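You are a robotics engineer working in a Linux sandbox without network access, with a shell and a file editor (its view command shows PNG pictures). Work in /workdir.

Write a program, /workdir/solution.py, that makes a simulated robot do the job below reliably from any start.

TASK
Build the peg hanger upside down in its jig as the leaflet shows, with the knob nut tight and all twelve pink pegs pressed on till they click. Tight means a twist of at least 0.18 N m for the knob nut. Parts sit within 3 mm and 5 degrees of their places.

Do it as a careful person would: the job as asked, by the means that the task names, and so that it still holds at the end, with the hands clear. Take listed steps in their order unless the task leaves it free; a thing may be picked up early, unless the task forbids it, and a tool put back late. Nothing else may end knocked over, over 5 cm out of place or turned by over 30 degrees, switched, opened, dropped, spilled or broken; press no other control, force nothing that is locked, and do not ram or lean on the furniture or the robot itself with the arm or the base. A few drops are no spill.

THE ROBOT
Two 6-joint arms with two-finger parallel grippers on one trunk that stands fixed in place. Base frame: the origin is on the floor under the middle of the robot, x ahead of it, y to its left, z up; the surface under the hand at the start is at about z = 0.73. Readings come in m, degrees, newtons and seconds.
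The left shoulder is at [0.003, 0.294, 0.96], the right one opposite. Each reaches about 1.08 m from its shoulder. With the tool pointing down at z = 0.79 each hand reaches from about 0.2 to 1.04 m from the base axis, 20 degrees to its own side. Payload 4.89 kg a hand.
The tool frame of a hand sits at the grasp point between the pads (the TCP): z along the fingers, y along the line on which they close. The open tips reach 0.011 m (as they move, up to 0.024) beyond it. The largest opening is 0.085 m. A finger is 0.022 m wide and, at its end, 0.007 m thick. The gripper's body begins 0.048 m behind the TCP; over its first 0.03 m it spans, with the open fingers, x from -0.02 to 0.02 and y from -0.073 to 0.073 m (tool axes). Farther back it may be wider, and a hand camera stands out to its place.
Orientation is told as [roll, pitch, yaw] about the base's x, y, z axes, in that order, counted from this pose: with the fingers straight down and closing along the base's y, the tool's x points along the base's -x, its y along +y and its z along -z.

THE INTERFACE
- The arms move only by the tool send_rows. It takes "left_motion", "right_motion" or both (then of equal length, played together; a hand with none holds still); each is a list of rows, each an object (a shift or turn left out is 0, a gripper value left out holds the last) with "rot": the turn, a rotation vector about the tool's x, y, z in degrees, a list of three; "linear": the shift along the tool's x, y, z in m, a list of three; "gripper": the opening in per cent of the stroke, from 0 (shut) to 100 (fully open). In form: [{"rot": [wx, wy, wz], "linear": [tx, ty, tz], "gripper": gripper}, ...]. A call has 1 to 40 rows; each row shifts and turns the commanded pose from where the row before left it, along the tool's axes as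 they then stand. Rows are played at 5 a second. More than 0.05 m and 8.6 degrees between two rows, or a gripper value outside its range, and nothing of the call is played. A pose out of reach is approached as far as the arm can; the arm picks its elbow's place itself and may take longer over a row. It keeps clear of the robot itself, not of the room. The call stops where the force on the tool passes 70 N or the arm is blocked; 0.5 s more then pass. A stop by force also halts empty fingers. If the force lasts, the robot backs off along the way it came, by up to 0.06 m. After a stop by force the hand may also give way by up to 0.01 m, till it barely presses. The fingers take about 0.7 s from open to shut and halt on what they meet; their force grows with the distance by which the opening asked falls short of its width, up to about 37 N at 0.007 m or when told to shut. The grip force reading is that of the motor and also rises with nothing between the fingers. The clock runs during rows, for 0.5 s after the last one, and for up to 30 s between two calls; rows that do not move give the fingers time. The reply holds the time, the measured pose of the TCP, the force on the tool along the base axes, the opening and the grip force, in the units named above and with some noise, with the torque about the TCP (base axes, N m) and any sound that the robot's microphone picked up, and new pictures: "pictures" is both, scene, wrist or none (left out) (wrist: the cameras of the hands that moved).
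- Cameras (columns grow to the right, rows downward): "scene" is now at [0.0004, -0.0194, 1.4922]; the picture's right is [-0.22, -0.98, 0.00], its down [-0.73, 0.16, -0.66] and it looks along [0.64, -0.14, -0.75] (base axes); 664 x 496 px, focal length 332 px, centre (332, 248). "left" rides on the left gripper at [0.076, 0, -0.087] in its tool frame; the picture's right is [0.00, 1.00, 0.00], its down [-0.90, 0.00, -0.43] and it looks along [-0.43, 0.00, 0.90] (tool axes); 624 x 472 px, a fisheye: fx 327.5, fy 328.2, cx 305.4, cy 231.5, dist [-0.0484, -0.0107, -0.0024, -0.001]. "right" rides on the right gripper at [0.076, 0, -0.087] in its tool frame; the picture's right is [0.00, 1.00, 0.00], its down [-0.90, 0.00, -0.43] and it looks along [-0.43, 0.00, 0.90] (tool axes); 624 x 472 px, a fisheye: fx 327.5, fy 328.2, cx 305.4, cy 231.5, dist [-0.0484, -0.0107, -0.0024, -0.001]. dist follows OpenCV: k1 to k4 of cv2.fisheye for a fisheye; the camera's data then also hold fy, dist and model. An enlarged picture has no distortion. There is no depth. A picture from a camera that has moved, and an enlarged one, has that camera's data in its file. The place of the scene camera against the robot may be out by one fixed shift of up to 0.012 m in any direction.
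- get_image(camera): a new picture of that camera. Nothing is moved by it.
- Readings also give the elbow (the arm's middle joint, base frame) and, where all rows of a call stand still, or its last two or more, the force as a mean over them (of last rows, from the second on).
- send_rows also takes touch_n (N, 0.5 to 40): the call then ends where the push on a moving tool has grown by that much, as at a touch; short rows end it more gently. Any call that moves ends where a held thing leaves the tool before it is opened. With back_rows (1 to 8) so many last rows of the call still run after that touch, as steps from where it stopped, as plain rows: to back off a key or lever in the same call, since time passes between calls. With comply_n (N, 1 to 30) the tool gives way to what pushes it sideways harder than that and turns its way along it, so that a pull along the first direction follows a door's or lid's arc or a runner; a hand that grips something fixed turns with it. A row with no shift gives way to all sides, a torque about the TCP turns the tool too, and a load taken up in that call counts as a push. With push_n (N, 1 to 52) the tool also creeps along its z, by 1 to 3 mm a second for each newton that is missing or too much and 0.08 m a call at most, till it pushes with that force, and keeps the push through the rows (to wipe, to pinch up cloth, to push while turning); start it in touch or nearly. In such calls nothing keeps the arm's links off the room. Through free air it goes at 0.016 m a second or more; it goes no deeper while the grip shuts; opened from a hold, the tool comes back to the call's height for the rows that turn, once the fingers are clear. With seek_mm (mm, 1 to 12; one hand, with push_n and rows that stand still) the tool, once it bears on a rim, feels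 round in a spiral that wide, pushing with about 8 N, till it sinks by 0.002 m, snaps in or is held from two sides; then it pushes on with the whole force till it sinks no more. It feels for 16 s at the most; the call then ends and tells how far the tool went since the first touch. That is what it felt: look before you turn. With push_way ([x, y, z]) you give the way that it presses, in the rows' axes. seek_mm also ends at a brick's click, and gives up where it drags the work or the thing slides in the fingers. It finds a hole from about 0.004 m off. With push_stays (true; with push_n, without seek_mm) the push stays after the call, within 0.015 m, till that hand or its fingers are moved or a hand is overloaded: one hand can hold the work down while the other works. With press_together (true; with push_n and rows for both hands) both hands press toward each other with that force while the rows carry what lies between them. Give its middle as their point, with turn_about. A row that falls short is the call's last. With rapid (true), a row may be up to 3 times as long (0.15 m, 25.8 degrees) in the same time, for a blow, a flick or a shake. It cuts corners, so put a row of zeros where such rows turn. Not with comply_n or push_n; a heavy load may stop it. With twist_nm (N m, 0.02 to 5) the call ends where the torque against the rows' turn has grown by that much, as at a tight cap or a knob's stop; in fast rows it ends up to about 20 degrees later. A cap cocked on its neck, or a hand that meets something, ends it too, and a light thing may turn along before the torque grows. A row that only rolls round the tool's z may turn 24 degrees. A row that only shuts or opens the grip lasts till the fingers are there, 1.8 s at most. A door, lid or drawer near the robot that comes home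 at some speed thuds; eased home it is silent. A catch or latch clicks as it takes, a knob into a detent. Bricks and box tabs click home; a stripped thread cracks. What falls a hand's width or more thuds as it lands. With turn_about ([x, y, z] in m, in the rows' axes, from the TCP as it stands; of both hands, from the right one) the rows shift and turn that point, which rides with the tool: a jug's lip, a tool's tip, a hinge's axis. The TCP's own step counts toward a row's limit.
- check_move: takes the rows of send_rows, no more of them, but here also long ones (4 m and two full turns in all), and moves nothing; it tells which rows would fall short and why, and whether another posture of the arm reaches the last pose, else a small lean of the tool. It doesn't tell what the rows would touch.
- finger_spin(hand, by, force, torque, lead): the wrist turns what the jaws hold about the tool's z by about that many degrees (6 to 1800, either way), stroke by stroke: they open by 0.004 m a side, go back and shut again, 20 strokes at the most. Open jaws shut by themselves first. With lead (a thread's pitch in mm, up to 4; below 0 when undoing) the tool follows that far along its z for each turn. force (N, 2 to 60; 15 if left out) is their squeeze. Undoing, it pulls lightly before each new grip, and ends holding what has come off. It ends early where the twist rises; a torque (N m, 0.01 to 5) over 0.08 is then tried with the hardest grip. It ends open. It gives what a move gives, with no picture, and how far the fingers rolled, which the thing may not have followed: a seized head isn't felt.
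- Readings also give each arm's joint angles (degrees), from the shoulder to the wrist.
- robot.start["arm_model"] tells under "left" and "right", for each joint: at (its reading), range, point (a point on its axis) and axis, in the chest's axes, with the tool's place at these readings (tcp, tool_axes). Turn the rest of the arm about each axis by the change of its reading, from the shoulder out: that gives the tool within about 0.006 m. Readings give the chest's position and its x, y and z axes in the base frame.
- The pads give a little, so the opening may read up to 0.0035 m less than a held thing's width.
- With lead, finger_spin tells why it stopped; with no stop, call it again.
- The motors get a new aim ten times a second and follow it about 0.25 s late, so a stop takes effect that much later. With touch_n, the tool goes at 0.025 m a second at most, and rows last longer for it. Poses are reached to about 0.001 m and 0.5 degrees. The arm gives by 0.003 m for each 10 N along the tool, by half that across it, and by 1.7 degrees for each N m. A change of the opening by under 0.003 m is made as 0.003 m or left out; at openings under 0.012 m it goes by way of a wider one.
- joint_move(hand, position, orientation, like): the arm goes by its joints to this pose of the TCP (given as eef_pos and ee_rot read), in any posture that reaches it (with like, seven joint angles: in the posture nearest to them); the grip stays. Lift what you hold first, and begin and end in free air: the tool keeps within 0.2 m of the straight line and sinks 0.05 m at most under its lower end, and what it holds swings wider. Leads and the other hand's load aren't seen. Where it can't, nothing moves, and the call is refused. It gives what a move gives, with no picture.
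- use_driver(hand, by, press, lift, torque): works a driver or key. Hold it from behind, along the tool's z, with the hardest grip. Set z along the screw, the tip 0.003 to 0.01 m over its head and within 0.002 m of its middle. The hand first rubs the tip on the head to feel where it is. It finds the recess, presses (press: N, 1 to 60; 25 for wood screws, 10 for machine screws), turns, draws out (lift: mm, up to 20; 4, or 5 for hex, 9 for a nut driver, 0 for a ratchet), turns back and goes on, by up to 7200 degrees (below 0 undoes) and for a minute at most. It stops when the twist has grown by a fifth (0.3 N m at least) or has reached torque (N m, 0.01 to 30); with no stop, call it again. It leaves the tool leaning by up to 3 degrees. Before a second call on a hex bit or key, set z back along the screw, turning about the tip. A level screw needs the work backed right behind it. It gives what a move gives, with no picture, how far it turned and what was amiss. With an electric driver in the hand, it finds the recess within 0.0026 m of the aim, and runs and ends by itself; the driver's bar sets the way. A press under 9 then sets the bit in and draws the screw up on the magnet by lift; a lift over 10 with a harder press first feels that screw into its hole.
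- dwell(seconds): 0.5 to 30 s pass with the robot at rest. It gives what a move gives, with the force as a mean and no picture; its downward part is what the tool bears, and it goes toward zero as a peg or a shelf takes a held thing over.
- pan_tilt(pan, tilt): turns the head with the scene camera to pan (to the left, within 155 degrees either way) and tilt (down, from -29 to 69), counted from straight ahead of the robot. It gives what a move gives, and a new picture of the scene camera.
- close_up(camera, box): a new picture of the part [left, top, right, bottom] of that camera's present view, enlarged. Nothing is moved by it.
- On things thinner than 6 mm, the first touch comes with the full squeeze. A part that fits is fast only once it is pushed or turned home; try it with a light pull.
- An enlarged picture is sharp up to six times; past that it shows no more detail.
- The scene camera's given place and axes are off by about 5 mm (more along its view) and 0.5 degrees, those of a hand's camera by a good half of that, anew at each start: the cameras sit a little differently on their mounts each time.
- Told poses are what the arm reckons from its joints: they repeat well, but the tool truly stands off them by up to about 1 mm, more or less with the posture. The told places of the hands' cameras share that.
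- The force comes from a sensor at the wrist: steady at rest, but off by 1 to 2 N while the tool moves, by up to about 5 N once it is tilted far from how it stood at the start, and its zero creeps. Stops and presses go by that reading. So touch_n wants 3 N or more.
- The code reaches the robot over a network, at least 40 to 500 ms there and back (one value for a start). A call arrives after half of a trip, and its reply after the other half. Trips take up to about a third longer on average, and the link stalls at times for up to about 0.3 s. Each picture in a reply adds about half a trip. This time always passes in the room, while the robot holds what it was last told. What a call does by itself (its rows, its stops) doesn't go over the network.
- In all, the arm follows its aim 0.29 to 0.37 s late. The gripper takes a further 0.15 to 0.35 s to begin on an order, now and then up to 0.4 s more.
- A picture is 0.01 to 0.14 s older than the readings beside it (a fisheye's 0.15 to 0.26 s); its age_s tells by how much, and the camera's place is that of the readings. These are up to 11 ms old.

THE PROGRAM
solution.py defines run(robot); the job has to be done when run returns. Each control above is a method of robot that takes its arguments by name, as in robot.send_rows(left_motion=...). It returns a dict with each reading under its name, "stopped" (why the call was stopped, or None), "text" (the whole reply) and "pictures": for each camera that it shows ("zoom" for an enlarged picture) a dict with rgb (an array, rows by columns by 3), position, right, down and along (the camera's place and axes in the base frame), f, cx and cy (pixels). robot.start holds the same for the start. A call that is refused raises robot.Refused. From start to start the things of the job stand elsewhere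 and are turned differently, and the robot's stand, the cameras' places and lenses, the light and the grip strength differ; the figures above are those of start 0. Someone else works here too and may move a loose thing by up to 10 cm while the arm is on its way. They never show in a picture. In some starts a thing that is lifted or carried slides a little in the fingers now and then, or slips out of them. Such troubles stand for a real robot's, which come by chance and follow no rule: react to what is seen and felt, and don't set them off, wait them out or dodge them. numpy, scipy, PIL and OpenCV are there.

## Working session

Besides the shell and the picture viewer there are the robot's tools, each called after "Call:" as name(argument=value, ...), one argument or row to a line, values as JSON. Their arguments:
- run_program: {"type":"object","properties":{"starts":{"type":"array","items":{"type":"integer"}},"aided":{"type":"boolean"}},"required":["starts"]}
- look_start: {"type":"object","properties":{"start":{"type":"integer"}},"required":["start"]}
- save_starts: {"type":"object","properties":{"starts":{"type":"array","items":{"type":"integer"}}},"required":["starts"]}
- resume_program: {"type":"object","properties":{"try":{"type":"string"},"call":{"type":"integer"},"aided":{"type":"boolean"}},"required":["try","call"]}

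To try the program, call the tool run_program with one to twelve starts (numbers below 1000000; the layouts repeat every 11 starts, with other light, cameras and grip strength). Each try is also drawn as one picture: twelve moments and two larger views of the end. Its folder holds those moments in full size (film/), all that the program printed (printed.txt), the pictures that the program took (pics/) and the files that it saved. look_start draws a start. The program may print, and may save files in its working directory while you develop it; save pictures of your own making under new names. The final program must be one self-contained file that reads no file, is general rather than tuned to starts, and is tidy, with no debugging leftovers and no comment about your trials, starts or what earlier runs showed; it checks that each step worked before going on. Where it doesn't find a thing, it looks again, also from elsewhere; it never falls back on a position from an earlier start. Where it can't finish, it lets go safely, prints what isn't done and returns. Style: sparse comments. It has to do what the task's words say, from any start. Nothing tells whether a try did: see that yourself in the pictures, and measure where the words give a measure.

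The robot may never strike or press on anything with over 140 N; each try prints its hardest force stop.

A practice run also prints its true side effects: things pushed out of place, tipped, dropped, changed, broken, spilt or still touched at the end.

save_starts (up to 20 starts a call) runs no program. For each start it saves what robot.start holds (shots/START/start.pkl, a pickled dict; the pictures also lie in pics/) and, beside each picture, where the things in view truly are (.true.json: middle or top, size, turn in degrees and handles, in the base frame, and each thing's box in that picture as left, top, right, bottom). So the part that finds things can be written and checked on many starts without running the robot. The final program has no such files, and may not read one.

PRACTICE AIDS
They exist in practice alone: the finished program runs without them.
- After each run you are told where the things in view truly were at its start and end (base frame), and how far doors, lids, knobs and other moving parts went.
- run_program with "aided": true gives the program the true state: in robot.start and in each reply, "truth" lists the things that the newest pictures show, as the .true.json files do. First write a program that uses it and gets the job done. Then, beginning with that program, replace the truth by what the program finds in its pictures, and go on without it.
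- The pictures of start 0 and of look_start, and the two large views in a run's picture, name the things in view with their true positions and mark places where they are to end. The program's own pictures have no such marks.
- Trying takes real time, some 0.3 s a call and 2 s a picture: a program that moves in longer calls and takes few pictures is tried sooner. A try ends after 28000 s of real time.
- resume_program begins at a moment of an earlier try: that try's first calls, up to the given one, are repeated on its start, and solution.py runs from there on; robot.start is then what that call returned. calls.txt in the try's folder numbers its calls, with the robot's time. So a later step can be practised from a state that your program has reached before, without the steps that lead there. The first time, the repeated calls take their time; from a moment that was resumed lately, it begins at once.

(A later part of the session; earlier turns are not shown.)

```bash
cd /workdir && cat src/e_bench.py
```

```text
# The bench: what stands where, and how the hands get about on it

FLAT, FREE = (15, 15, 0.6, 0.3, 0.3, 20), (20, 20, 10, 10, 10, 25)
SURE = 0.55


class Seat(Thing):
    """A part's place on the hanger. Once it is filled, its pose is that of the part as seen."""

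    def __init__(self, kind, base, offset):
        super().__init__(kind, base.pose @ offset)
        self.base, self.offset, self.filled = base, offset, False

    @property
    def target(self):
        return self.base.pose @ self.offset

    def accepts(self, pose):
        off, middle = inv(self.target) @ pose, self.shape.centre
        angle = norm(rotvec(off)) if self.shape.period > 60 else tilt(off)
        return norm(apply(off, middle) - middle) < 2.5 * MM and angle < 3.5

    def note(self, pose):
        self.pose = upright((*pose[:2, 3], self.target[2, 3]), bearing(pose[:, 0]))


class Bench:
    def __init__(self, robot):
        self.robot = robot
        self.left, self.right = self.hands = [Hand(robot, 'left'), Hand(robot, 'right')]
        self.fixed, self.rack, self.loose, self.seats, self.spots = [], [], [], [], []
        self.hub = self.frame = self.busy = None
        self.end = np.inf

    def things(self, but=None):
        parts = self.loose + [seat for seat in self.seats if seat.filled]
        return self.fixed + self.rack + [part for part in parts if part is not but]

    def lay_out(self, hub):
        self.hub = Thing(HUB, hub)
        self.frame = upright(hub[:3, 3] - JIG_HEIGHT * Z, wrap(bearing(hub[:, 0]) - 30, 60))
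        self.fixed = [Thing(DISC, hub), Thing(FITTINGS, hub),
                      *(Thing(GUIDES, hub @ turn(Z, angle)) for angle in range(0, 360, 60)),
                      *(Thing(shape, self.frame) for shape in (LEGS, TOP, KEEP_OUT)),
                      Thing(WALL, self.frame @ shift(0, -min(self.end, 0.75), 0))]

    def screens(self, but=None):
        return [thing for thing in self.things(but) if thing.shape not in (TOP, KEEP_OUT, WALL, FITTINGS)
                and thing not in self.rack]

    def from_hub(self, place):
        return (place - self.hub.pose[:3, 3]) * (1, 1, 0)

    def hands_for(self, place):
        return self.hands if self.from_hub(place)[1] > 0 else self.hands[::-1]

    def parking(self, side):
        return tool_pose((0.42, 0.4 * side, self.frame[2, 3] + 0.4))

    def reaches(self, hand, pose):
        *_, joints, able = hand.posture(pose)
        apart = norm(joints[:, :2] - self.parking(-hand.side)[:2, 3]).min() > 0.14
        return able and apart and not collides(joints, self.fixed[-3:], JOINT_ROOM)

    def clear(self, hand, poses, points, things, margin):
        return all(self.reaches(hand, pose) and not collides(apply(pose, points), things, margin) for pose in poses)

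    def travel(self, hand, goal, opening=None):
        """Goes up, across at the lowest height that is clear, and down to the goal."""
        if self.busy not in (hand, None):
            self.park(self.busy)
        self.busy = hand
        points = np.vstack([gripper(hand.width).skin, hand.load.skin if hand.load else gripper(opening or 0).skin])
        start, things = hand.aim, self.things()
        low, high = sorted((start[2, 3], goal[2, 3]))
        heights = np.r_[np.arange(high, high + 0.26, 0.012), np.arange(high, low, -0.03)]
        detours = [[], *([tool_pose(self.hub.centre, yaw)] for yaw in (0, 90, -90))]
        for margin, detour, height in product((10 * MM, 2 * MM), detours, heights):
            corners = [raised(pose, max(height - pose[2, 3], 0)) for pose in (start, *detour, goal)]
            legs = [pose for a, b in zip(corners, corners[1:]) for pose in hand.path(a, b, 0.015)]
            if self.clear(hand, legs[::-4] + legs, points, things, margin):
                return hand.move(*corners, goal, opening=opening, rest=2)
        raise Setback(f'the {hand.name} hand has no clear way')

    def park(self, hand):
        self.busy = hand
        self.travel(hand, self.parking(hand.side))
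        self.busy = None

    def aim_camera(self, hand, eye, target, yaw=None):
        """Brings the hand's camera to the eye, or as near as it can, with the target in view."""
        wanted = lean_and_yaw(hand.aim)[1] if yaw is None else yaw
        options = []
        for pull, extra in product((0, 0.04, 0.08, 0.14), range(-180, 180, 30)):
            place = eye - pull * unit(self.from_hub(eye)) + pull * Z / 2
            lean = swing((tool_pose(place, wanted + extra) @ turn(Y, -10))[:3, 2], target - place)
            lean = unit(lean) * max(norm(lean) - 8, 0)
            pose = tool_pose(place, wanted + extra, lean) @ shift(-hand.mount[:3, 3])
            options.append((norm(lean) + 0.3 * abs(extra) + 600 * pull, pose))
        for _, pose in sorted(options, key=lambda option: option[0]):
            if self.clear(hand, [pose], gripper(hand.width).skin, self.things(), 20 * MM):
                return self.travel(hand, pose)
        return False

    def find_jig(self):
        reply, level = self.robot.start, 0.73 + JIG_HEIGHT
        for pan, head_tilt in ((None, None), (0, 55), (-35, 50), (35, 50), (0, 35)):
            if pan is not None:
                reply = self.robot.pan_tilt(pan=pan, tilt=head_tilt)
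            wide = View(reply['pictures']['scene'])
            for place in jig_places(wide, level):
                view = close_up(self.robot, 'scene', wide, place[None], 0.12)
                guesses = [upright(place, yaw) for yaw in (0, 15, 30, 45)]
                score, hub = best_fit(HUB, guesses, [view], FLAT, 14 * MM)
                if score > SURE:
                    self.lay_out(hub)
                    self.end = min(bench_end(wide, self.frame), bench_end(View(self.right.lens), self.frame))
                    self.lay_out(hub)
                    return wide
        raise Stuck('the jig was not found')

    def sight_hub(self, hand, hub, yaws=(0,), margin=15 * MM):
        view = hand.zoom(apply(hub, HUB.corners), margin)
        guesses = [hub @ turn(Z, yaw) for yaw in yaws]
        score, seen = best_fit(HUB, guesses, [view], (25, 25, 12, 1, 1, 20), margin)
        if score < SURE:
            raise Setback('the hub was not recognised')
        return seen

    def calibrate(self, hand):
        """Finds the hub by sight and touch, and with it how the camera sits on the hand."""
        place = self.hub.pose[:3, 3]
        self.travel(hand, tool_pose(place + 0.2 * Z), opening=0)
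        seen = self.sight_hub(hand, self.hub.pose, (0, 20, -20), 40 * MM)
        sightings = [(hand.pose, inv(hand.pose @ hand.mount) @ seen)]
        hub = upright(seen[:3, 3], bearing(seen[:, 0]))
        board = tool_pose(apply(hub, 0.095 * heading(-30)))
        hand.move(raised(board, tip_reach(0) + 0.03))
        if hand.move(board, step=0.003, touch_n=5):
            raise Setback('the jig was not felt')
        hub[2, 3] = hand.pose[2, 3] - tip_reach(0)
        hand.move(raised(hand.aim, 0.06), opening=0.085)
        for offset, yaw in (((0.03, 0.06, 0.09), 0), ((0.03, -0.06, 0.09), 0),
                            (0.08 * Z, 115 * hand.side), (0.08 * Z, -115 * hand.side)):
            hand.move(tool_pose(hub[:3, 3] + offset, yaw), rest=2)
            sightings.append((hand.pose, inv(hand.pose @ hand.mount) @ self.sight_hub(hand, hub)))
        mount, hub, error = solve_mount(hand.mount, hub, sightings)
        if error > 0.6 * MM:
            raise Setback('the views of the hub disagree')
        hand.mount = mount
        return hub

    def level_of(self, view, pixels):
        """Where a patch of pixels lies: on the jig if it covers that, else on the bench."""
        points = view.on_level(pixels, self.hub.pose[2, 3] + 0.008)
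        if norm(self.from_hub(points.mean(0))) > JIG_RADIUS:
            points = view.on_level(pixels, self.frame[2, 3] + 0.008)
        return points

    def within_reach(self, place):
        x, y, z = apply(inv(self.frame), place)
        return abs(x) < 0.36 and -self.end < y < WORK_REACH and 0 < z < JIG_HEIGHT + 0.06

    def missing(self, kind):
        wanted = sum(seat.shape is kind and not seat.filled for seat in self.seats)
        return wanted - sum(part.shape is kind for part in self.loose)

    def admit(self, kind, pose):
        part = Thing(kind, pose)
        parts = [thing for thing in self.things() if isinstance(thing.shape, Kind)]
        core = (part.skin + 2 * part.centre) / 3
        if self.missing(kind) > 0 and self.within_reach(part.centre) and not collides(core, parts, 0):
            self.loose.append(part)

    def find_standing(self, views, spot):
        span = np.arange(-0.22, 0.22, 2 * MM)
        for foot in standing_pegs(views, grid(span, span, 0) + (*spot[:2], self.frame[2, 3]), self.fixed[:1]):
            guesses = [upright(foot + 6 * MM * Z, yaw) for yaw in (90, 45, 0, -45)]
            score, pose = best_fit(PEG, guesses, views, (5, 5, 6, 0.3, 0.3, 20), 5 * MM, self.screens())
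            if score > 0.7 * SURE:
                self.admit(PEG, pose)

    def find_lying(self, views, kind):
        found, tried = [], []
        for view in views:
            known = [thing for thing in self.things() + [self.hub] if thing.shape.colour == kind.colour]
            for pixels in blobs(view, kind.colour, known):
                points = self.level_of(view, pixels)
                place = points.mean(0) - 0.008 * Z
                spread, axes = np.linalg.eigh(np.cov(points[:, :2].T))
                if (self.within_reach(points.mean(0)) and 0.22 < np.sqrt(spread[1]) / kind.radius < 0.8
                        and all(norm(place - other) > 5 * MM for other in tried)):
                    tried.append(place)
                    guesses = ways_to_lie(kind, place, bearing(axes[:, 1]))
                    found.append(self.likeliest(kind, guesses, views, 14 * MM))
        for score, pose in sorted(found, key=lambda pair: -pair[0]):
            if score > SURE:
                self.admit(kind, pose)

    def likeliest(self, kind, guesses, views, reach, but=None):
        """The best of the guesses; one that stands upright has the benefit of the doubt."""
        screens = self.screens(but)
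        score, pose = best_fit(kind, guesses, views, FREE, reach, screens)
        standing = [guess for guess in guesses if tilt(guess) < 1]
        level = best_fit(kind, standing, views, FLAT, reach, screens) if standing else (0, pose)
        return level if level[0] > score - 0.04 else (score, pose)

    def survey(self, spot, height=0.33, phase=0):
        """Looks at a stretch of the bench from three sides and brings the list of loose parts up to date."""
        hand, outward, views = self.hands_for(spot)[0], bearing(self.from_hub(spot)), []
        for angle in (-110, 0, 110):
            eye = spot + 0.1 * heading(outward + phase + angle) + height * Z
            if self.aim_camera(hand, eye, spot, -90 * hand.side):
                views.append(hand.look())
        for part in list(self.loose):
            screens = self.screens(part)
            clear = [view for view in views if view.shows(part.skin, screens).mean() > 0.5]
            if clear and max(agreement(part.shape, part.pose, [view], screens) for view in clear) < 0.6 * SURE:
                self.loose.remove(part)
        if self.missing(PEG) > 0:
            self.find_standing(views, spot)
        for kind in (ARM, COVER, NUT, PEG):
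            if views and self.missing(kind) > 0:
                self.find_lying(views, kind)

    def search(self, kind):
        """Looks all round the jig, from above and then from low down, till a part of that kind turns up."""
        for (height, distance), angle in product(((0.33, 0.25), (0.18, 0.2)), (90, -90, -140, 140, 45, -45, 180)):
            self.survey(apply(self.frame, distance * heading(angle) * (0.7, 1, 0)), height, 40)
            if any(part.shape is kind for part in self.loose):
                return
        raise Stuck(f'no {kind.name} was found')

    def take_stock(self):
        """Notes the rack under the standing pegs, and the other parts' places as room to put things down."""
        top = self.frame[2, 3]
        feet = np.array([part.pose[:3, 3] for part in self.loose if part.shape is PEG and tilt(part.pose) < 5
                         and part.pose[2, 3] > top + 5 * MM])
        if len(feet) > 2:
            feet[:, 2] = np.median(feet[:, 2])
            board = [foot / MM + corner for foot in apply(inv(self.frame), feet)
                     for corner in product((-20, 20), (-20, 20), (-20, 0))]
            self.rack = [Thing(Shape(Solid(board)), self.frame), *(Thing(STUD, shift(foot)) for foot in feet)]
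        self.spots = [np.array([*part.centre[:2], top]) for part in self.loose if part.shape is not PEG]
```

```bash
cd /workdir && cat src/f_job.py
```

```text
# The job

LEANS = (0, 10, -10, 20, -20, 30, -30, 38, -38, 46, -46, 54, -54, 62, -62)
RELEASE = 5 * MM
NUT_TWIST, THREAD_PITCH, NUT_TRAVEL = 0.3, 1.25, 7.5 * MM


class Grasp:
    def __init__(self, hand, part, pose, width, cost):
        self.hand, self.part, self.pose, self.width, self.cost = hand, part, pose, width, cost
        self.held = inv(pose) @ part.pose
        self.opening = self.exit = self.seat = self.target = None


def lean_of(pose):
    return 180 - tilt(pose)


def turned_ways(kind, pose):
    return [pose @ turn(Z, yaw) for yaw in range(0, 360, kind.period if kind.period > 60 else 30)]


class Job(Bench):
    def grasps(self, hand, part):
        kind = part.shape
        floor = apply(part.pose, kind.corners)[:, 2].min() + kind.ledge
        for (point, way, width, cost), side in product(kind.holds, (1, -1)):
            closing = part.pose[:3, :3] @ way * side
            if abs(closing[2]) > 0.7:
                continue
            level = tool_pose(apply(part.pose, point), bearing(closing) - 90, swing(closing * (1, 1, 0), closing))
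            pads = np.vstack([solid.corners for solid in gripper(width).solids[:2]])
            for lean in LEANS:
                pose = level @ turn(Y, lean) @ shift(0, 0, kind.depth - tip_reach(width))
                pose = raised(pose, max(0, floor - apply(pose, pads)[:, 2].min()))
                _, roll, _, able = hand.posture(pose)
                if able:
                    hole_unseen = kind is ARM and side < 0
                    yield Grasp(hand, part, pose, width, cost + lean_of(pose) + 8 * hole_unseen
                                + 0.01 * abs(roll) + 40 * (hand is not self.hands_for(part.centre)[0]))

    def find_exit(self, grasp):
        """Finds an opening and a clear way in and out for the grasp: straight up, or first out to one side."""
        part, others = grasp.part, self.things(grasp.part)
        asides = [distance * unit(way * (1, 1, 0)) for distance in (0.025, 0.06, 0.1)
                  for way in (self.from_hub(part.centre), -grasp.pose[:3, 2])]
        for gap in (9 * MM, 4 * MM):
            opening = grasp.width + 2 * gap
            fingers = gripper(opening).skin

            def free(start, end):
                poses = grasp.hand.path(start, end, 0.012)
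                return (self.clear(grasp.hand, poses, fingers, others, 3 * MM)
                        and self.clear(grasp.hand, poses, fingers, [part], MM)
                        and self.clear(grasp.hand, poses, apply(grasp.held, part.shape.skin), others, 0))

            if not self.clear(grasp.hand, [raised(grasp.pose, 3 * MM)], fingers, others + [part], 3 * MM):
                continue
            for aside, rise in product([0 * Z] + asides, (0.022, 0.009)):
                corners = [grasp.pose, raised(grasp.pose, rise), shift(aside) @ raised(grasp.pose, rise)]
                corners.append(raised(corners[-1], 0.12))
                if all(free(a, b) for a, b in zip(corners, corners[1:])):
                    grasp.opening, grasp.exit = opening, corners[1:3]
                    return True
        return False

    def placings(self, hand, held, width, targets, most_lean, but=None):
        """Those of the targets (cost, pose, seat) that the hand can set the held part into, the cheapest first."""
        options, roll, things = [], hand.posture(hand.aim)[1], self.things(but)
        pegs = [seat for seat in self.seats if seat.filled and seat.shape is PEG]
        tools = np.reshape([pose for _, pose, _ in targets], (-1, 4, 4)) @ inv(held)
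        for k in np.flatnonzero(angle_between(tools[:, :3, 2], -Z) <= most_lean):
            (cost, pose, _), tool = targets[k], tools[k]
            unseen = hidden(pose[None, :3, 3] + 0.012 * Z, (tool @ hand.mount)[:3, 3] + 0.02 * Z, pegs)[0]
            options.append((cost + lean_of(tool) + 0.03 * abs(hand.posture(tool)[1] - roll) + 20 * unseen, k))
        for _, k in sorted(options):
            way = [raised(tools[k], height * MM) for height in (3, 20, 40, 70)]
            if self.clear(hand, way, gripper(width + 2 * RELEASE).skin, things, 3 * MM):
                yield targets[k][1:]

    def seat_targets(self, seats, place):
        """Far seats come first, so that later parts are not carried across filled ones."""
        return [(-60 * norm(seat.target[:3, 3] - place), pose, seat)
                for seat in seats for pose in turned_ways(seat.shape, seat.target)]

    def spot_targets(self, kind, rest, place, but=None):
        """Ways to put the part down on a free stretch of the bench, where it is easier to take."""
        others = [thing for thing in self.things(but) if thing.shape is not TOP]
        spots = [spot for spot in self.spots
                 if norm(spot - place) > 0.04 and norm(self.from_hub(spot)) > JIG_RADIUS + 0.085]
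        poses = [laid(kind, way, spot, yaw)
                 for spot, way, yaw in product(spots, turned_ways(kind, rest), range(0, 360, 30))]
        drops = (6, 13) if kind.topples and tilt(rest) else (0,)
        return [(100 * norm(pose[:3, 3] - place) + 10 * drop, raised(pose, drop * MM), None) for pose in poses
                if not collides(apply(pose, kind.skin), others, 22 * MM) for drop in drops]

    def moves(self, parts, seats, aims):
        """Grasps, each with a target; an aim is a way to rest (None for a seat) and the most that the tool leans."""
        kind = seats[0].shape
        grasps = [grasp for part in parts for hand in self.hands for grasp in self.grasps(hand, part)]
        grasps.sort(key=lambda grasp: grasp.cost + 30 * norm(self.from_hub(grasp.part.centre)))
        has_exit = lru_cache(None)(self.find_exit)

        @lru_cache(None)
        def targets(part, aim):
            rest = aims[aim][0]
            if rest is None:
                return self.seat_targets(seats, part.centre)
            return self.spot_targets(kind, rest, part.centre, part)

        for aim, (rest, most_lean) in enumerate(aims):
            ups = np.array([way[2, :3] for way in turned_ways(kind, np.eye(4) if rest is None else rest)])
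            for grasp in grasps:
                lean = max(lean_of(grasp.pose), angle_between(ups, -grasp.held[2, :3]).min())
                if lean <= most_lean and has_exit(grasp):
                    for grasp.target, grasp.seat in self.placings(grasp.hand, grasp.held, grasp.width,
                                                                  targets(grasp.part, aim), most_lean, grasp.part):
                        yield grasp

    def plan(self, parts, seats):
        """A move that takes a part to a seat, or else sets it upright, or else lets the next move do so."""
        kind = seats[0].shape
        righting = [(None, 32), *((rest, lean) for lean in (51, 64) for rest in kind.rests[:1] + kind.topples)]
        shifting = [(rest, lean) for lean in (21, 51, 64) for rest in kind.rests if 89 < tilt(rest) < 91]
        for grasp in self.moves(parts, seats, righting + [(None, 56)]):
            return grasp
        for grasp in islice(self.moves(parts, seats, shifting), 40):
            if any(self.moves([Thing(kind, grasp.target)], seats, righting)):
                return grasp
        raise Setback(f'no way was found to take the {kind.name}')

    def study(self, part):
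        """Looks closely, from several sides, at a part that may lie in any way."""
        kind, outward, views = part.shape, bearing(self.from_hub(part.centre)), []
        hand = self.hands_for(part.centre)[0]
        for angle in (-75, 0, 75):
            if self.aim_camera(hand, part.centre + 0.1 * heading(outward + angle) + 0.19 * Z, part.centre):
                views.append(hand.zoom(part.skin, 20 * MM))
        place = np.array([*part.centre[:2], part.skin[:, 2].min()])
        length = np.linalg.svd((part.skin - part.centre)[:, :2], full_matrices=False)[2][0]
        score, part.pose = self.likeliest(kind, [part.pose] + ways_to_lie(kind, place, bearing(length)), views,
                                          10 * MM, part)
        return score

    def glance(self, hand, part):
        """Checks from where the hand is that the part is still there, and sharpens its pose."""
        kind, view, screens = part.shape, hand.zoom(part.skin), self.screens(part)
        if view.shows(part.skin, screens).mean() < 0.3:
            return SURE
        standing = tilt(part.pose) < 1
        guesses = [part.pose @ turn(Z, yaw) for yaw in {0, standing * kind.period / 2}]
        score, part.pose = best_fit(kind, guesses, [view], FLAT, 7 * MM, screens)
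        return score

    def confirm(self, part, score):
        self.last_place = part.centre
        if score < SURE:
            self.loose.remove(part)
            raise Setback(f'the {part.shape.name} is not where it was')

    def choose(self, seats):
        """Parts that have fallen over or onto the jig come first, if they can be taken yet."""
        kind = seats[0].shape
        if not any(part.shape is kind for part in self.loose):
            self.search(kind)
        parts = [part for part in self.loose if part.shape is kind]
        for part in parts:
            if tilt(part.pose) > 3 or part.centre[2] > self.hub.centre[2]:
                self.confirm(part, self.study(part))
                with suppress(Setback):
                    return self.plan([part], seats)
        return self.plan(parts, seats)

    def approach(self, seats):
        """Brings a hand over the next part, and returns the grasp once a fresh picture bears it out."""
        grasp = self.choose(seats)
        for _ in range(3):
            self.travel(grasp.hand, raised(grasp.exit[1], 0.04), grasp.opening)
            self.confirm(grasp.part, self.glance(grasp.hand, grasp.part))
            former, grasp = grasp, self.plan([grasp.part], seats)
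            change = inv(former.exit[1]) @ grasp.exit[1]
            if grasp.hand is former.hand and norm(change[:3, 3]) < 0.01 and norm(rotvec(change)) < 20:
                return grasp
        self.travel(grasp.hand, raised(grasp.exit[1], 0.04), grasp.opening)
        return grasp

    def seize(self, grasp):
        hand, kind = grasp.hand, grasp.part.shape
        hand.move(raised(grasp.exit[1], 0.03), opening=grasp.opening)
        hand.move(*grasp.exit[::-1], grasp.pose, step=0.01, touch_n=6)
        if norm((hand.pose - grasp.pose)[:3, 3]) < 4 * MM:
            hand.grip(0)
        if abs(hand.width - grasp.width) > 3.5 * MM:
            hand.grip(grasp.opening)
            hand.move(*grasp.exit, step=0.01)
            raise Setback(f'the {kind.name} was not gripped')
        # The pads centre the part and square it up.
        held = inv(hand.pose) @ grasp.part.pose
        held = turn(swing(held[:3, :3] @ grasp.held[1, :3], Y)) @ held
        held[1, 3] = grasp.held[1, 3]
        hand.load, hand.load_width = Thing(kind, held), hand.width

    def inspect_load(self, hand, view):
        """Measures how the part sits in the fingers now; it may have slid or swung between the pads."""
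        kind, screens = hand.load.shape, self.screens()
        pads = hand.pose @ shift(0, 0, tip_reach(hand.width) - kind.depth)
        held, axes = inv(pads) @ hand.pose @ hand.load.pose, turn(Z, bearing(hand.pose[:, 1]) - 90)

        def search(drops, swings, slack, reach):
            guesses = [raised(pads @ turn(Y, angle) @ held, -drop * MM) for drop, angle in product(drops, swings)]
            return best_fit(kind, guesses, [view], slack, reach, screens, edge_support,
                            axes=axes, pivot=inv(held)[:3, 3])

        score, pose = search((0, 1.3, 2.6, 4, 5.5), (0, -2.5, 2.5), (0.7, 0.4, 2, 0.3, 2, 0.5), 0)
        if score < 0.72:
            wider = search(range(-3, 16, 3), range(-18, 19, 6), (2, 0.5, 3, 0.5, 4, 10 if kind is NUT else 1), 3 * MM)
            if wider[0] > score + 0.1:
                score, pose = wider
        if score < 0.7 * SURE:
            raise Setback(f'the {kind.name} was not recognised in the fingers')
        hand.load.pose = inv(hand.pose) @ pose

    def line_up(self, hand, seat, turned):
        """Holds the part just over its seat, and returns the tool's pose with the part seated."""
        kind = seat.shape
        self.travel(hand, raised(seat.target @ turned @ inv(hand.load.pose), kind.entry + 0.016))
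        self.last_place = seat.centre
        near = seat.base.skin[norm(seat.base.skin - seat.centre) < 0.06]
        view = hand.zoom(np.vstack([apply(hand.pose, hand.load.skin), near]))
        self.inspect_load(hand, view)
        target = seat.target
        if kind is PEG:
            screens = self.screens(seat.base) + [Thing(kind, hand.pose @ hand.load.pose)]
            target = fit(ARM, seat.base.pose, [view], (0.6, 0.6, 0.1, 0.01, 0.01, 0.2), 0, screens) @ seat.offset
        goal = target @ turned @ inv(hand.load.pose)
        if not self.clear(hand, [raised(goal, 3 * MM)], gripper(hand.width).skin, self.things(), 0):
            raise Setback(f'the {kind.name} has slid too far in the fingers')
        return goal

    def insert(self, hand, seat, target):
        kind, turned = seat.shape, inv(seat.target) @ target
        for attempt in range(3):
            goal, hand.sounds = self.line_up(hand, seat, turned), ''

            def gap():
                return hand.pose[2, 3] - goal[2, 3]

            hand.move(raised(goal, kind.entry + 0.008), step=0.004)
            hand.move(raised(goal, -4 * MM), step=0.002, touch_n=5)
            if kind is PEG:
                if gap() < kind.entry + 7 * MM and self.snap_on(hand, 32 + 8 * attempt):
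                    return
            else:
                if gap() > 3 * MM:
                    hand.press(8, 10, seek_mm=3)
                if gap() < max(3 * MM, 0.45 * kind.entry):
                    return
            hand.move(raised(hand.aim, kind.entry + 0.01), step=0.005)
        raise Setback(f'the {kind.name} did not go on')

    def snap_on(self, hand, force):
        hand.press(force, 12)
        if not hand.heard_snap():
            hand.press(48, 12, seek_mm=3)
        return hand.heard_snap()

    def release(self, hand):
        top = apply(hand.pose, hand.load.skin)[:, 2].max()
        hand.grip(hand.width + 2 * RELEASE)
        hand.settle()
        hand.move(raised(hand.aim, max(top + 0.02 - hand.body.skin[:, 2].min(), 0.05)), step=0.02, rest=2)

    def examine(self, hand, seat):
        """The pose of the part at a seat, looked at from elsewhere too if need be; None if it is not there."""
        kind, screens, points = seat.shape, self.screens(seat), apply(seat.target, seat.shape.skin)
        if kind is PEG:
            guesses, slack = [seat.target @ turn(Y, angle) for angle in range(-14, 15, 2)], (0.8, 0.8, 0.5, 4, 3, 3)
        else:
            guesses, slack = [seat.target @ turn(Z, yaw) for yaw in {0, 30 * (kind is NUT)}], (2, 2, 2, 2, 2, 10)
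        views = [hand.zoom(points)]
        for angle in (70, -70, None):
            score, pose = best_fit(kind, guesses, views, slack, 3 * MM, screens, axes=seat.target, pivot=0 * Z)
            if angle is None or (score > SURE + 0.1 and seat.accepts(pose)):
                return pose if score > 0.8 * SURE else None
            eye = seat.centre + 0.1 * heading(bearing(self.from_hub(seat.centre)) + angle) + 0.19 * Z
            if self.aim_camera(hand, eye, seat.centre):
                views.append(hand.zoom(points))

    def straighten(self, hand, seat):
        """Rights a peg that has clicked on askew."""
        target = seat.target
        grasps = sorted(self.grasps(hand, seat), key=lambda grasp: grasp.cost)
        grasp = next(filter(self.find_exit, grasps), None)
        if grasp:
            self.travel(hand, raised(grasp.exit[1], 0.04), grasp.opening)
            self.seize(grasp)
            hand.move(target @ inv(seat.pose) @ hand.pose, step=0.002, touch_n=15)
            hand.press(15, 6)
            self.release(hand)

    def verify(self, hand, seat):
        for _ in range(4):
            pose = self.examine(hand, seat)
            if pose is not None and seat.accepts(pose):
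                return seat.note(pose)
            if pose is None or seat.shape is not PEG:
                seat.filled = False
                raise Setback(f'the {seat.shape.name} does not sit in its place')
            seat.pose = pose
            self.straighten(hand, seat)
        raise Stuck('a peg stays askew')

    def set_down(self, hand, target):
        kind = hand.load.shape
        self.travel(hand, raised(target @ inv(hand.load.pose), 0.018))
        self.last_place = target[:3, 3]
        with suppress(Setback):
            self.inspect_load(hand, hand.zoom(apply(hand.pose, hand.load.skin)))
        goal = target @ inv(hand.load.pose)
        drop = apply(target, kind.corners)[:, 2].min() - self.frame[2, 3]
        hand.move(raised(goal, 0.01), raised(goal, -0.015 * (drop < MM)), step=0.003, touch_n=4)
        self.loose.append(Thing(kind, raised(target, -drop)))
        self.release(hand)

    def put_aside(self, hand):
        """Sets down whatever the hand holds, on a free stretch of the bench."""
        kind = hand.load.shape
        for rest in kind.rests:
            targets = self.spot_targets(kind, rest, hand.pose[:3, 3])
            for target, _ in self.placings(hand, hand.load.pose, hand.width, targets, 64):
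                return self.set_down(hand, target)
        raise Stuck(f'there is no room to put the {kind.name} down')

    def fit_part(self, seats):
        grasp = self.approach(seats)
        hand, seat = grasp.hand, grasp.seat
        self.loose.remove(grasp.part)
        self.seize(grasp)
        hand.move(*grasp.exit, step=0.012)
        if seat is None:
            return self.set_down(hand, grasp.target)
        self.insert(hand, seat, grasp.target)
        seat.filled = True
        self.release(hand)
        self.verify(hand, seat)

    def audit(self, seats):
        hand = self.busy or self.right
        self.travel(hand, tool_pose(self.hub.centre + (0.05, 0, 0.24), 0, 15 * Y), 0.085)
        for seat in seats:
            self.last_place = seat.centre
            self.verify(hand, seat)

    def recover(self, kind):
        hand = self.busy or self.right
        if hand.load:
            self.put_aside(hand)
        for place in (hand.pose[:3, 3], self.last_place):
            self.survey(np.array([*place[:2], self.frame[2, 3]]))
            if self.missing(kind) <= 0:
                return

    def fill(self, seats, earlier=()):
        """Fills the seats, then looks them over once more, together with some earlier ones."""
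        troubled = False
        for _ in range(2 * len(seats) + 12):
            try:
                if troubled:
                    self.recover(seats[0].shape)
                troubled = False
                empty = [seat for seat in [*earlier, *seats] if not seat.filled]
                if not empty:
                    return self.audit([*earlier, *seats])
                self.fit_part(empty)
            except Setback as setback:
                print(f'Trying again: {setback}.')
                troubled = not troubled or bool(self.busy and self.busy.load)
        raise Stuck(f'too many tries with the {seats[0].shape.name} failed')

    def tighten(self, seat):
        hand, turned = self.busy, 0
        start = tool_pose(apply(seat.target, (3.5 * MM + tip_reach(0.033)) * Z))
        seat.offset = raised(seat.offset, -NUT_TRAVEL)
        for _ in range(8):
            if norm((hand.aim - start)[:3, 3]) > 0.02:
                self.travel(hand, raised(start, 0.03), 0.05)
            sunk = min(turned / 360 * THREAD_PITCH * MM, NUT_TRAVEL - MM)
            hand.move(raised(start, -sunk), step=0.01, opening=0.05)
            turned += hand.spin(by=1440, lead=THREAD_PITCH, torque=0.8 * NUT_TWIST)
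            if hand.reply['stopped']:
                hand.move(raised(hand.aim, 0.05), rest=2, opening=0.05)
                pose = self.examine(hand, seat)
                if pose is not None and seat.accepts(pose):
                    seat.note(pose)
                    if self.nip_up(hand, seat):
                        return
        raise Stuck('the knob nut did not come tight')

    def nip_up(self, hand, seat):
        """Takes the nut by its flats and turns it slowly; true once it bears the full twist."""
        yaw = wrap(bearing(seat.pose[:, 0]), 60) + 60
        grip = tool_pose(apply(seat.target, (4 * MM + tip_reach(0.03)) * Z), yaw)
        self.travel(hand, raised(grip, 0.04), 0.05)
        hand.move(grip, step=0.01)
        hand.grip(0)
        slipped = hand.follow([grip @ turn(Z, 1.5 * k) for k in range(1, 41)], twist_nm=NUT_TWIST)
        hand.grip(0.05)
        hand.move(raised(hand.aim, 0.05))
        return not slipped

    def prepare(self):
        self.find_jig()
        self.park(self.left)
        for hand in (self.right, self.left):
            hub = self.calibrate(hand)
            if hand is self.right:
                self.lay_out(hub)
                self.end = min(bench_end(View(hand.lens), self.frame), self.end + 0.02)
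                self.lay_out(hub)
                arms = [Seat(ARM, self.hub, turn(Z, angle) @ shift(0.085, 0, 0)) for angle in range(0, 360, 60)]
                self.seats = [*arms, Seat(COVER, self.hub, shift(0, 0, 0.012)),
                              Seat(NUT, self.hub, shift(0, 0, 0.029 + NUT_TRAVEL)),
                              *(Seat(PEG, arm, shift(x, 0, 0.012)) for x in (0.003, 0.053) for arm in arms)]
            else:
                hand.offset = (self.hub.pose - hub)[:3, 3]
                hand.aim = shift(hand.offset) @ hand.aim
            self.last_place = apply(self.frame, (0.02, 0.27 * hand.side, 0))
            self.survey(self.last_place)
        self.take_stock()

    def build(self):
        self.prepare()
        self.fill(self.seats[:6])
        self.fill(self.seats[6:7])
        self.fill(self.seats[7:8])
        self.tighten(self.seats[7])
        self.fill(self.seats[8:14])
        self.fill(self.seats[14:], self.seats[8:14])
        self.park(self.busy)


def run(robot):
    job = Job(robot)
    try:
        job.build()
    except (Stuck, Setback) as trouble:
        print(f'Not finished: {trouble}.')
```

```bash
cd /workdir && cat dev/z_dev.py dev/lib.py dev/lg.py dev/ed.py dev/build.sh; nproc; free -g
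```

```text
# ---- development only ----
import pickle, time, io, traceback, functools, builtins
np.set_printoptions(precision=2, suppress=True, linewidth=200)
_LOG = open('log.txt', 'w', buffering=1)
_S = dict(n=0, depth=0, t=0.0, views=0, robot=None, truth=None)
_STD = ('time', 'left_eef', 'left_ee_rot', 'left_contact', 'left_torque', 'left_width', 'left_gripper', 'left_joint', 'left_elbow', 'right_eef', 'right_ee_rot', 'right_contact', 'right_torque', 'right_width', 'right_gripper', 'right_joint', 'right_elbow', 'chest', 'head pan', 'left joints allow', 'right joints allow', 'left_mean', 'right_mean', 'stops so far')
def _log(*a): builtins.print('  ' * _S['depth'] + ' '.join(str(x) for x in a), file=_LOG)
def print(*a):
    builtins.print('[%d %.0fs]' % (_S['n'], _S['t']), *a); _log('PRINT', *a)
def _show(T): return '%s%s' % (np.round(T[:3, 3] * 1000, 1), np.round(Rotation.from_matrix(T[:3, :3]).as_euler('xyz', degrees=True), 1))
def _fmt(x):
    if isinstance(x, np.ndarray):
        return _show(x) if x.shape == (4, 4) else str(np.round(x * 1000, 1)) if x.shape == (3,) else 'arr%s' % (x.shape,)
    if isinstance(x, Hand): return x.name
    if isinstance(x, Shape): return getattr(x, 'name', 'shape')
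    if isinstance(x, Thing): return '<%s %s>' % (_fmt(x.shape), _show(x.pose))
    if isinstance(x, View): return 'v%d' % getattr(x, 'id', -1)
    if isinstance(x, Grasp): return 'Grasp(%s %s tool %s lean %.0f open %s aside %s -> %s %s)' % (x.hand.name, _fmt(x.part), _show(x.pose @ DOWN), lean_of(x.pose), x.opening, _fmt((x.exit[-1] - x.pose)[:3, 3]) if x.exit else None, 'seat' if x.seat else 'spot', _fmt(x.target))
    if isinstance(x, (list, tuple)): return '[%s]' % ', '.join(_fmt(y) for y in x) if len(x) <= 3 else '[%d]' % len(x)
    if isinstance(x, float): return '%.4g' % x
    return str(x)
class _Logged:
    def __init__(s, robot): s.r = robot; s.start = robot.start; s.Refused = robot.Refused
    def __getattr__(s, name):
        def f(**k):
            r = getattr(s.r, name)(**k); _S['n'] += 1
            if r.get('truth') and r.get('pictures'): _S['truth'] = r['truth']
            if 'left_eef_pos' in r:
                _S['t'] = r['time']
                h = k.get('hand', 'left' if 'left_motion' in k else 'right')
                _log('#%d' % _S['n'], h[0], len(k.get(h + '_motion', [])) or name, {a: (np.round(b, 2).tolist() if a == 'push_way' else b) for a, b in k.items() if 'motion' not in a} or '', 't', r['time'], r[h + '_eef_pos'], r[h + '_ee_rot'], 'F', r.get(h + '_mean force', r[h + '_contact_force']), 'T', r[h + '_torque'], 'w', r[h + '_width'], r[h + '_gripper_force'], 'STOP' if r['stopped'] else '', [l for l in r['text'].split('\n') if not l.startswith(_STD)] or '', {a: r[a] for a in r if a in ('heard', 'fingers rolled')} or '')
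            else: _log('#%d' % _S['n'], name, k if name != 'check_move' else r['text'])
            return r
        return f
_SHAPES = {k: v for k, v in globals().items() if isinstance(v, Shape)}
class _P(pickle.Pickler):
    def persistent_id(s, o):
        if isinstance(o, _Logged): return 'robot'
        if isinstance(o, np.ndarray) and o.dtype == np.uint8 and o.ndim == 3: return o.shape
        if isinstance(o, Shape):
            for k, v in _SHAPES.items():
                if v is o: return k
        if isinstance(o, type) and globals().get(o.__name__) is o and o.__module__ == Shape.__module__: return 'class ' + o.__name__
class _U(pickle.Unpickler):
    def persistent_load(s, k): return np.zeros(k, np.uint8) if isinstance(k, tuple) else _S['robot'] if k == 'robot' else globals()[k.replace('class ', '')]
def _dump(o, name):
    with open(name, 'wb') as f: _P(f).dump(o)
_vinit = View.__init__
def _view(s, picture, pose=None, blockers=()):
    _vinit(s, picture, pose, blockers)
    job = _S.get('job')
    if pose is not None and job and any(picture is h.lens for h in job.hands): return
    s.id = _S['n']
    d = {k: v for k, v in picture.items() if k != 'rgb'}
    cv2.imwrite('v%03d.png' % s.id, picture['rgb'][..., ::-1], [cv2.IMWRITE_PNG_COMPRESSION, 1])
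    hands = [h for h in (job.hands if job else []) if blockers and np.allclose(h.pose, blockers[0].pose)]
    _dump(dict(picture=d, pose=s.pose, tool=hands[0].pose if hands else None, width=hands[0].width if hands else None, truth=_S['truth']), 'v%03d.pkl' % s.id)
View.__init__ = _view
def _true(kind, pose):
    c = apply(pose, kind.centre)
    near = [t for t in _S['truth'] or [] if kind.name in t['name'] and norm(c - t['centre']) < 0.02]
    return ''.join(' TRUE err %s tilt %s/%.1f' % (np.round((c - t['centre']) * 1000, 1), t['tilt'], tilt(pose)) for t in near)
def _trace(owner, name, quiet=False):
    f = owner[name] if isinstance(owner, dict) else getattr(owner, name)
    @functools.wraps(f)
    def g(*a, **k):
        shown = a if isinstance(owner, dict) else a[1:]
        head = '%s(%s)' % (name, ', '.join(_fmt(x) for x in shown[:3]))
        if name in _CHECKPOINTS: _dump(a[0], 'job%03d.pkl' % _S['n'])
        if not quiet: _log(head)
        if name == 'inspect_load': before = a[1].load.pose
        _S['depth'] += 1; t0 = time.process_time()
        try: r = f(*a, **k)
        except Exception as e:
            _S['depth'] -= 1; _log('!', name, repr(e)); raise
        _S['depth'] -= 1
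        if quiet or r is not None: _log(head if quiet else name, '=>', _fmt(r), '(%.1fs)' % (time.process_time() - t0))
        if name in ('survey', 'prepare'):
            for p in a[0].loose: _log('   loose', _fmt(p))
        if name == 'inspect_load': _log('   load', _fmt(a[1].load), 'moved', _show(inv(before) @ a[1].load.pose), _true(a[1].load.shape, a[1].pose @ a[1].load.pose))
        if name == 'examine' and r is not None: _log('   off', _show(inv(a[2].target) @ r), _true(a[2].shape, r))
        return r
    if isinstance(owner, dict): owner[name] = g
    else: setattr(owner, name, g)
_CHECKPOINTS = ('fit_part', 'tighten', 'recover', 'audit', 'finish')
_SKIP = 'confirm parking things lay_out screens from_hub hands_for reaches clear level_of within_reach missing grasps find_exit placings moves seat_targets spot_targets build likeliest admit'.split()
for _c in (Bench, Job):
    for _n, _f in list(vars(_c).items()):
        if callable(_f) and not _n.startswith('_') and _n not in _SKIP: _trace(_c, _n, _n in ('plan',))
for _n in ('best_fit', 'solve_mount', 'bench_end'): _trace(globals(), _n, True)
_jinit = Bench.__init__
def _job(s, robot): _jinit(s, robot); _S['job'] = s
Bench.__init__ = _job
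_run = run
def run(robot):
    _S['robot'] = _Logged(robot)
    try: _main(_S['robot'])
    except Exception: traceback.print_exc(file=_LOG); builtins.print(traceback.format_exc())
    print('end, cpu %.0f' % time.process_time())
def _resume(path, n):
    job = _S['job'] = _U(open(path, 'rb')).load(); _S['n'] = n
    return job
def _main(robot): _run(robot)
import glob,pickle,sys,time,json,os
from PIL import Image
for f in sorted(glob.glob('/workdir/src/[a-y]_*.py')): exec(compile(open(f).read(),f,'exec'))
np.set_printoptions(precision=2,suppress=True,linewidth=200)
M0={}
for h,t,w in(('right',[0.033,0.383,1.045],[-0.269,0.33,-0.119]),('left',[3.709,-1.661,1.397],[0.062,0.299,-0.496])):
    M0[h]=shift(np.array([76,0,-87])*MM+np.array(t)*MM)@turn(w)@turn(Y,-25.5)@turn(Z,90)
def old(name,hand,opening):
    d=pickle.load(open('/workdir/runs/'+name+'.pkl','rb'));d['rgb']=np.array(Image.open('/workdir/runs/'+name+'.png'))
    tool=d['pose']@inv(M0[hand]);v=View(d,d['pose'],[Thing(gripper(opening),tool)]);v.tool=tool;return v
def draw(v,items,things=(),text='',img=None,k=1):
    img=cv2.resize(v.rgb,None,fx=k,fy=k,interpolation=cv2.INTER_CUBIC) if img is None else img
    for shape,pose in items:
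        p,n,o=edges_in(v,shape,pose,things)
        for q,oo in zip((v.project(p)+.5)*k-.5,o): cv2.circle(img,tuple(int(round(c*16)) for c in q),14,(0,255,0) if oo else (255,255,0),-1,cv2.LINE_AA,4)
    if text: cv2.putText(img,text,(4,18),0,.6,(255,255,255),2)
    return img
def sheet(imgs,cols=3,scale=1.0,out='/workdir/v/m.png'):
    imgs=[cv2.resize(i,None,fx=scale,fy=scale,interpolation=cv2.INTER_AREA) for i in imgs]
    h=max(i.shape[0] for i in imgs);w=max(i.shape[1] for i in imgs)
    W=np.zeros((h*((len(imgs)+cols-1)//cols),w*cols,3),np.uint8)
    for k,i in enumerate(imgs): W[k//cols*h:k//cols*h+i.shape[0],k%cols*w:k%cols*w+i.shape[1]]=i
    Image.fromarray(W).save(out)
def show(T): return '%s %s'%(T[:3,3]*1000,Rotation.from_matrix(T[:3,:3]).as_euler('xyz',degrees=True))
_SHAPES={k:v for k,v in globals().items() if isinstance(v,Shape)}
class _U(pickle.Unpickler):
    def persistent_load(s,k): return np.zeros(k,np.uint8) if isinstance(k,tuple) else None if k=='robot' else globals()[k.replace('class ','')]
def rundir(r): r=str(r);return glob.glob('/workdir/runs/%03d_start%s'%(int(r.split('.')[0]),(r+'.*').split('.')[1]))[0]
def view(r,n):
    d=_U(open(rundir(r)+'/v%03d.pkl'%n,'rb')).load();p=dict(d['picture'],rgb=np.array(Image.open(rundir(r)+'/v%03d.png'%n)))
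    v=View(p,d['pose'],[Thing(gripper(d['width']),d['tool'])] if d['tool'] is not None else []);v.tool=d['tool'];v.truth=d['truth'];v.id=n;return v
def job(r,n):
    f=[f for f in sorted(glob.glob(rundir(r)+'/job*.pkl'),key=lambda f:int(f.split('job')[-1][:-4])) if int(f.split('job')[-1][:-4])<=n][-1];return _U(open(f,'rb')).load()
def crop(v,items,H=700,m=25,things=(),text=''):
    px=np.vstack([v.project(apply(P,s.corners)) for s,P in items]);lo=np.maximum(px.min(0).astype(int)-m,0);hi=px.max(0).astype(int)+m
    k=min(H/max(hi-lo),6);im=draw(v,items,things,k=k)[int(lo[1]*k):int(hi[1]*k),int(lo[0]*k):int(hi[0]*k)].copy()
    if text: cv2.putText(im,text,(4,18),0,.6,(255,255,255),2)
    return im
def pose(p,e):
    P=shift(np.array(p)*MM);P[:3,:3]=Rotation.from_euler('xyz',e,degrees=True).as_matrix();return P
import sys,re,glob
# lg.py run from_call to_call [width]
d=glob.glob('/workdir/runs/%03d_start%s'%(int(sys.argv[1].split('.')[0]),(sys.argv[1]+'.*').split('.')[1]))[0];a,b=int(sys.argv[2]),int(sys.argv[3]);w=int(sys.argv[4]) if len(sys.argv)>4 else 200
n=0
for l in open(d+'/log.txt'):
    s=l.strip();m=re.match(r'#(\d+)',s)
    if m:n=int(m[1])
    if not a<=n<=b: continue
    if re.match(r'loose <peg \[[^]]* 7[34][0-9]\.[0-9 ]*\]\[ *-?0|travel|aim_camera|approach|take\(|line_up\(|insert\(|inspect_load\(|release|verify\(|seated\(|glance|sight_hub|#\d+ (close_up|get_image)|snap_on\(',s): continue
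    s=re.sub(r'^(best_fit\([\w ]+), .*(\[v[^\]]*\]|\[\d\])\) =>',r'\1 \2)',s)
    s=re.sub(r'^plan\(.*\) => Grasp','plan',s)
    s=s.replace('the force on the tool changed by as much as was asked; the commanded pose is now the measured one','touch').replace('the commanded pose is now the measured one','')
    s=re.sub(r'; what .*?"\]','"]',s);s=re.sub(r' T \[[^\]]*\]','',s) if 'spin' not in s else s
    s=re.sub(r'\(\d+\.\ds\)$','',s) if s.endswith(('(0.0s)','(0.1s)','(0.2s)')) else s
    s=re.sub(r' +',' ',s).replace('[ ','[').replace(' ]',']').replace(', ',' ')
    print(s[:w])
def sub(p,*pairs):
    p='/workdir/'+p;s=open(p).read()
    for a,b in pairs:
        assert s.count(a)==1,(p,a,s.count(a))
        s=s.replace(a,b)
    open(p,'w').write(s)
def between(p,a,b,new):
    p='/workdir/'+p;s=open(p).read();i=s.index(a);j=s.index(b,i) if b else len(s);open(p,'w').write(s[:i]+new+s[j:])
#!/bin/bash
cd /workdir; cat src/[a-y]_*.py dev/z_dev.py $1 > solution.py; python3 -c "import ast;ast.parse(open('/workdir/solution.py').read())"
2
               total        used        free      shared  buff/cache   available
Mem:               3           0           3           0           0           3
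Swap:              0           0           0
```

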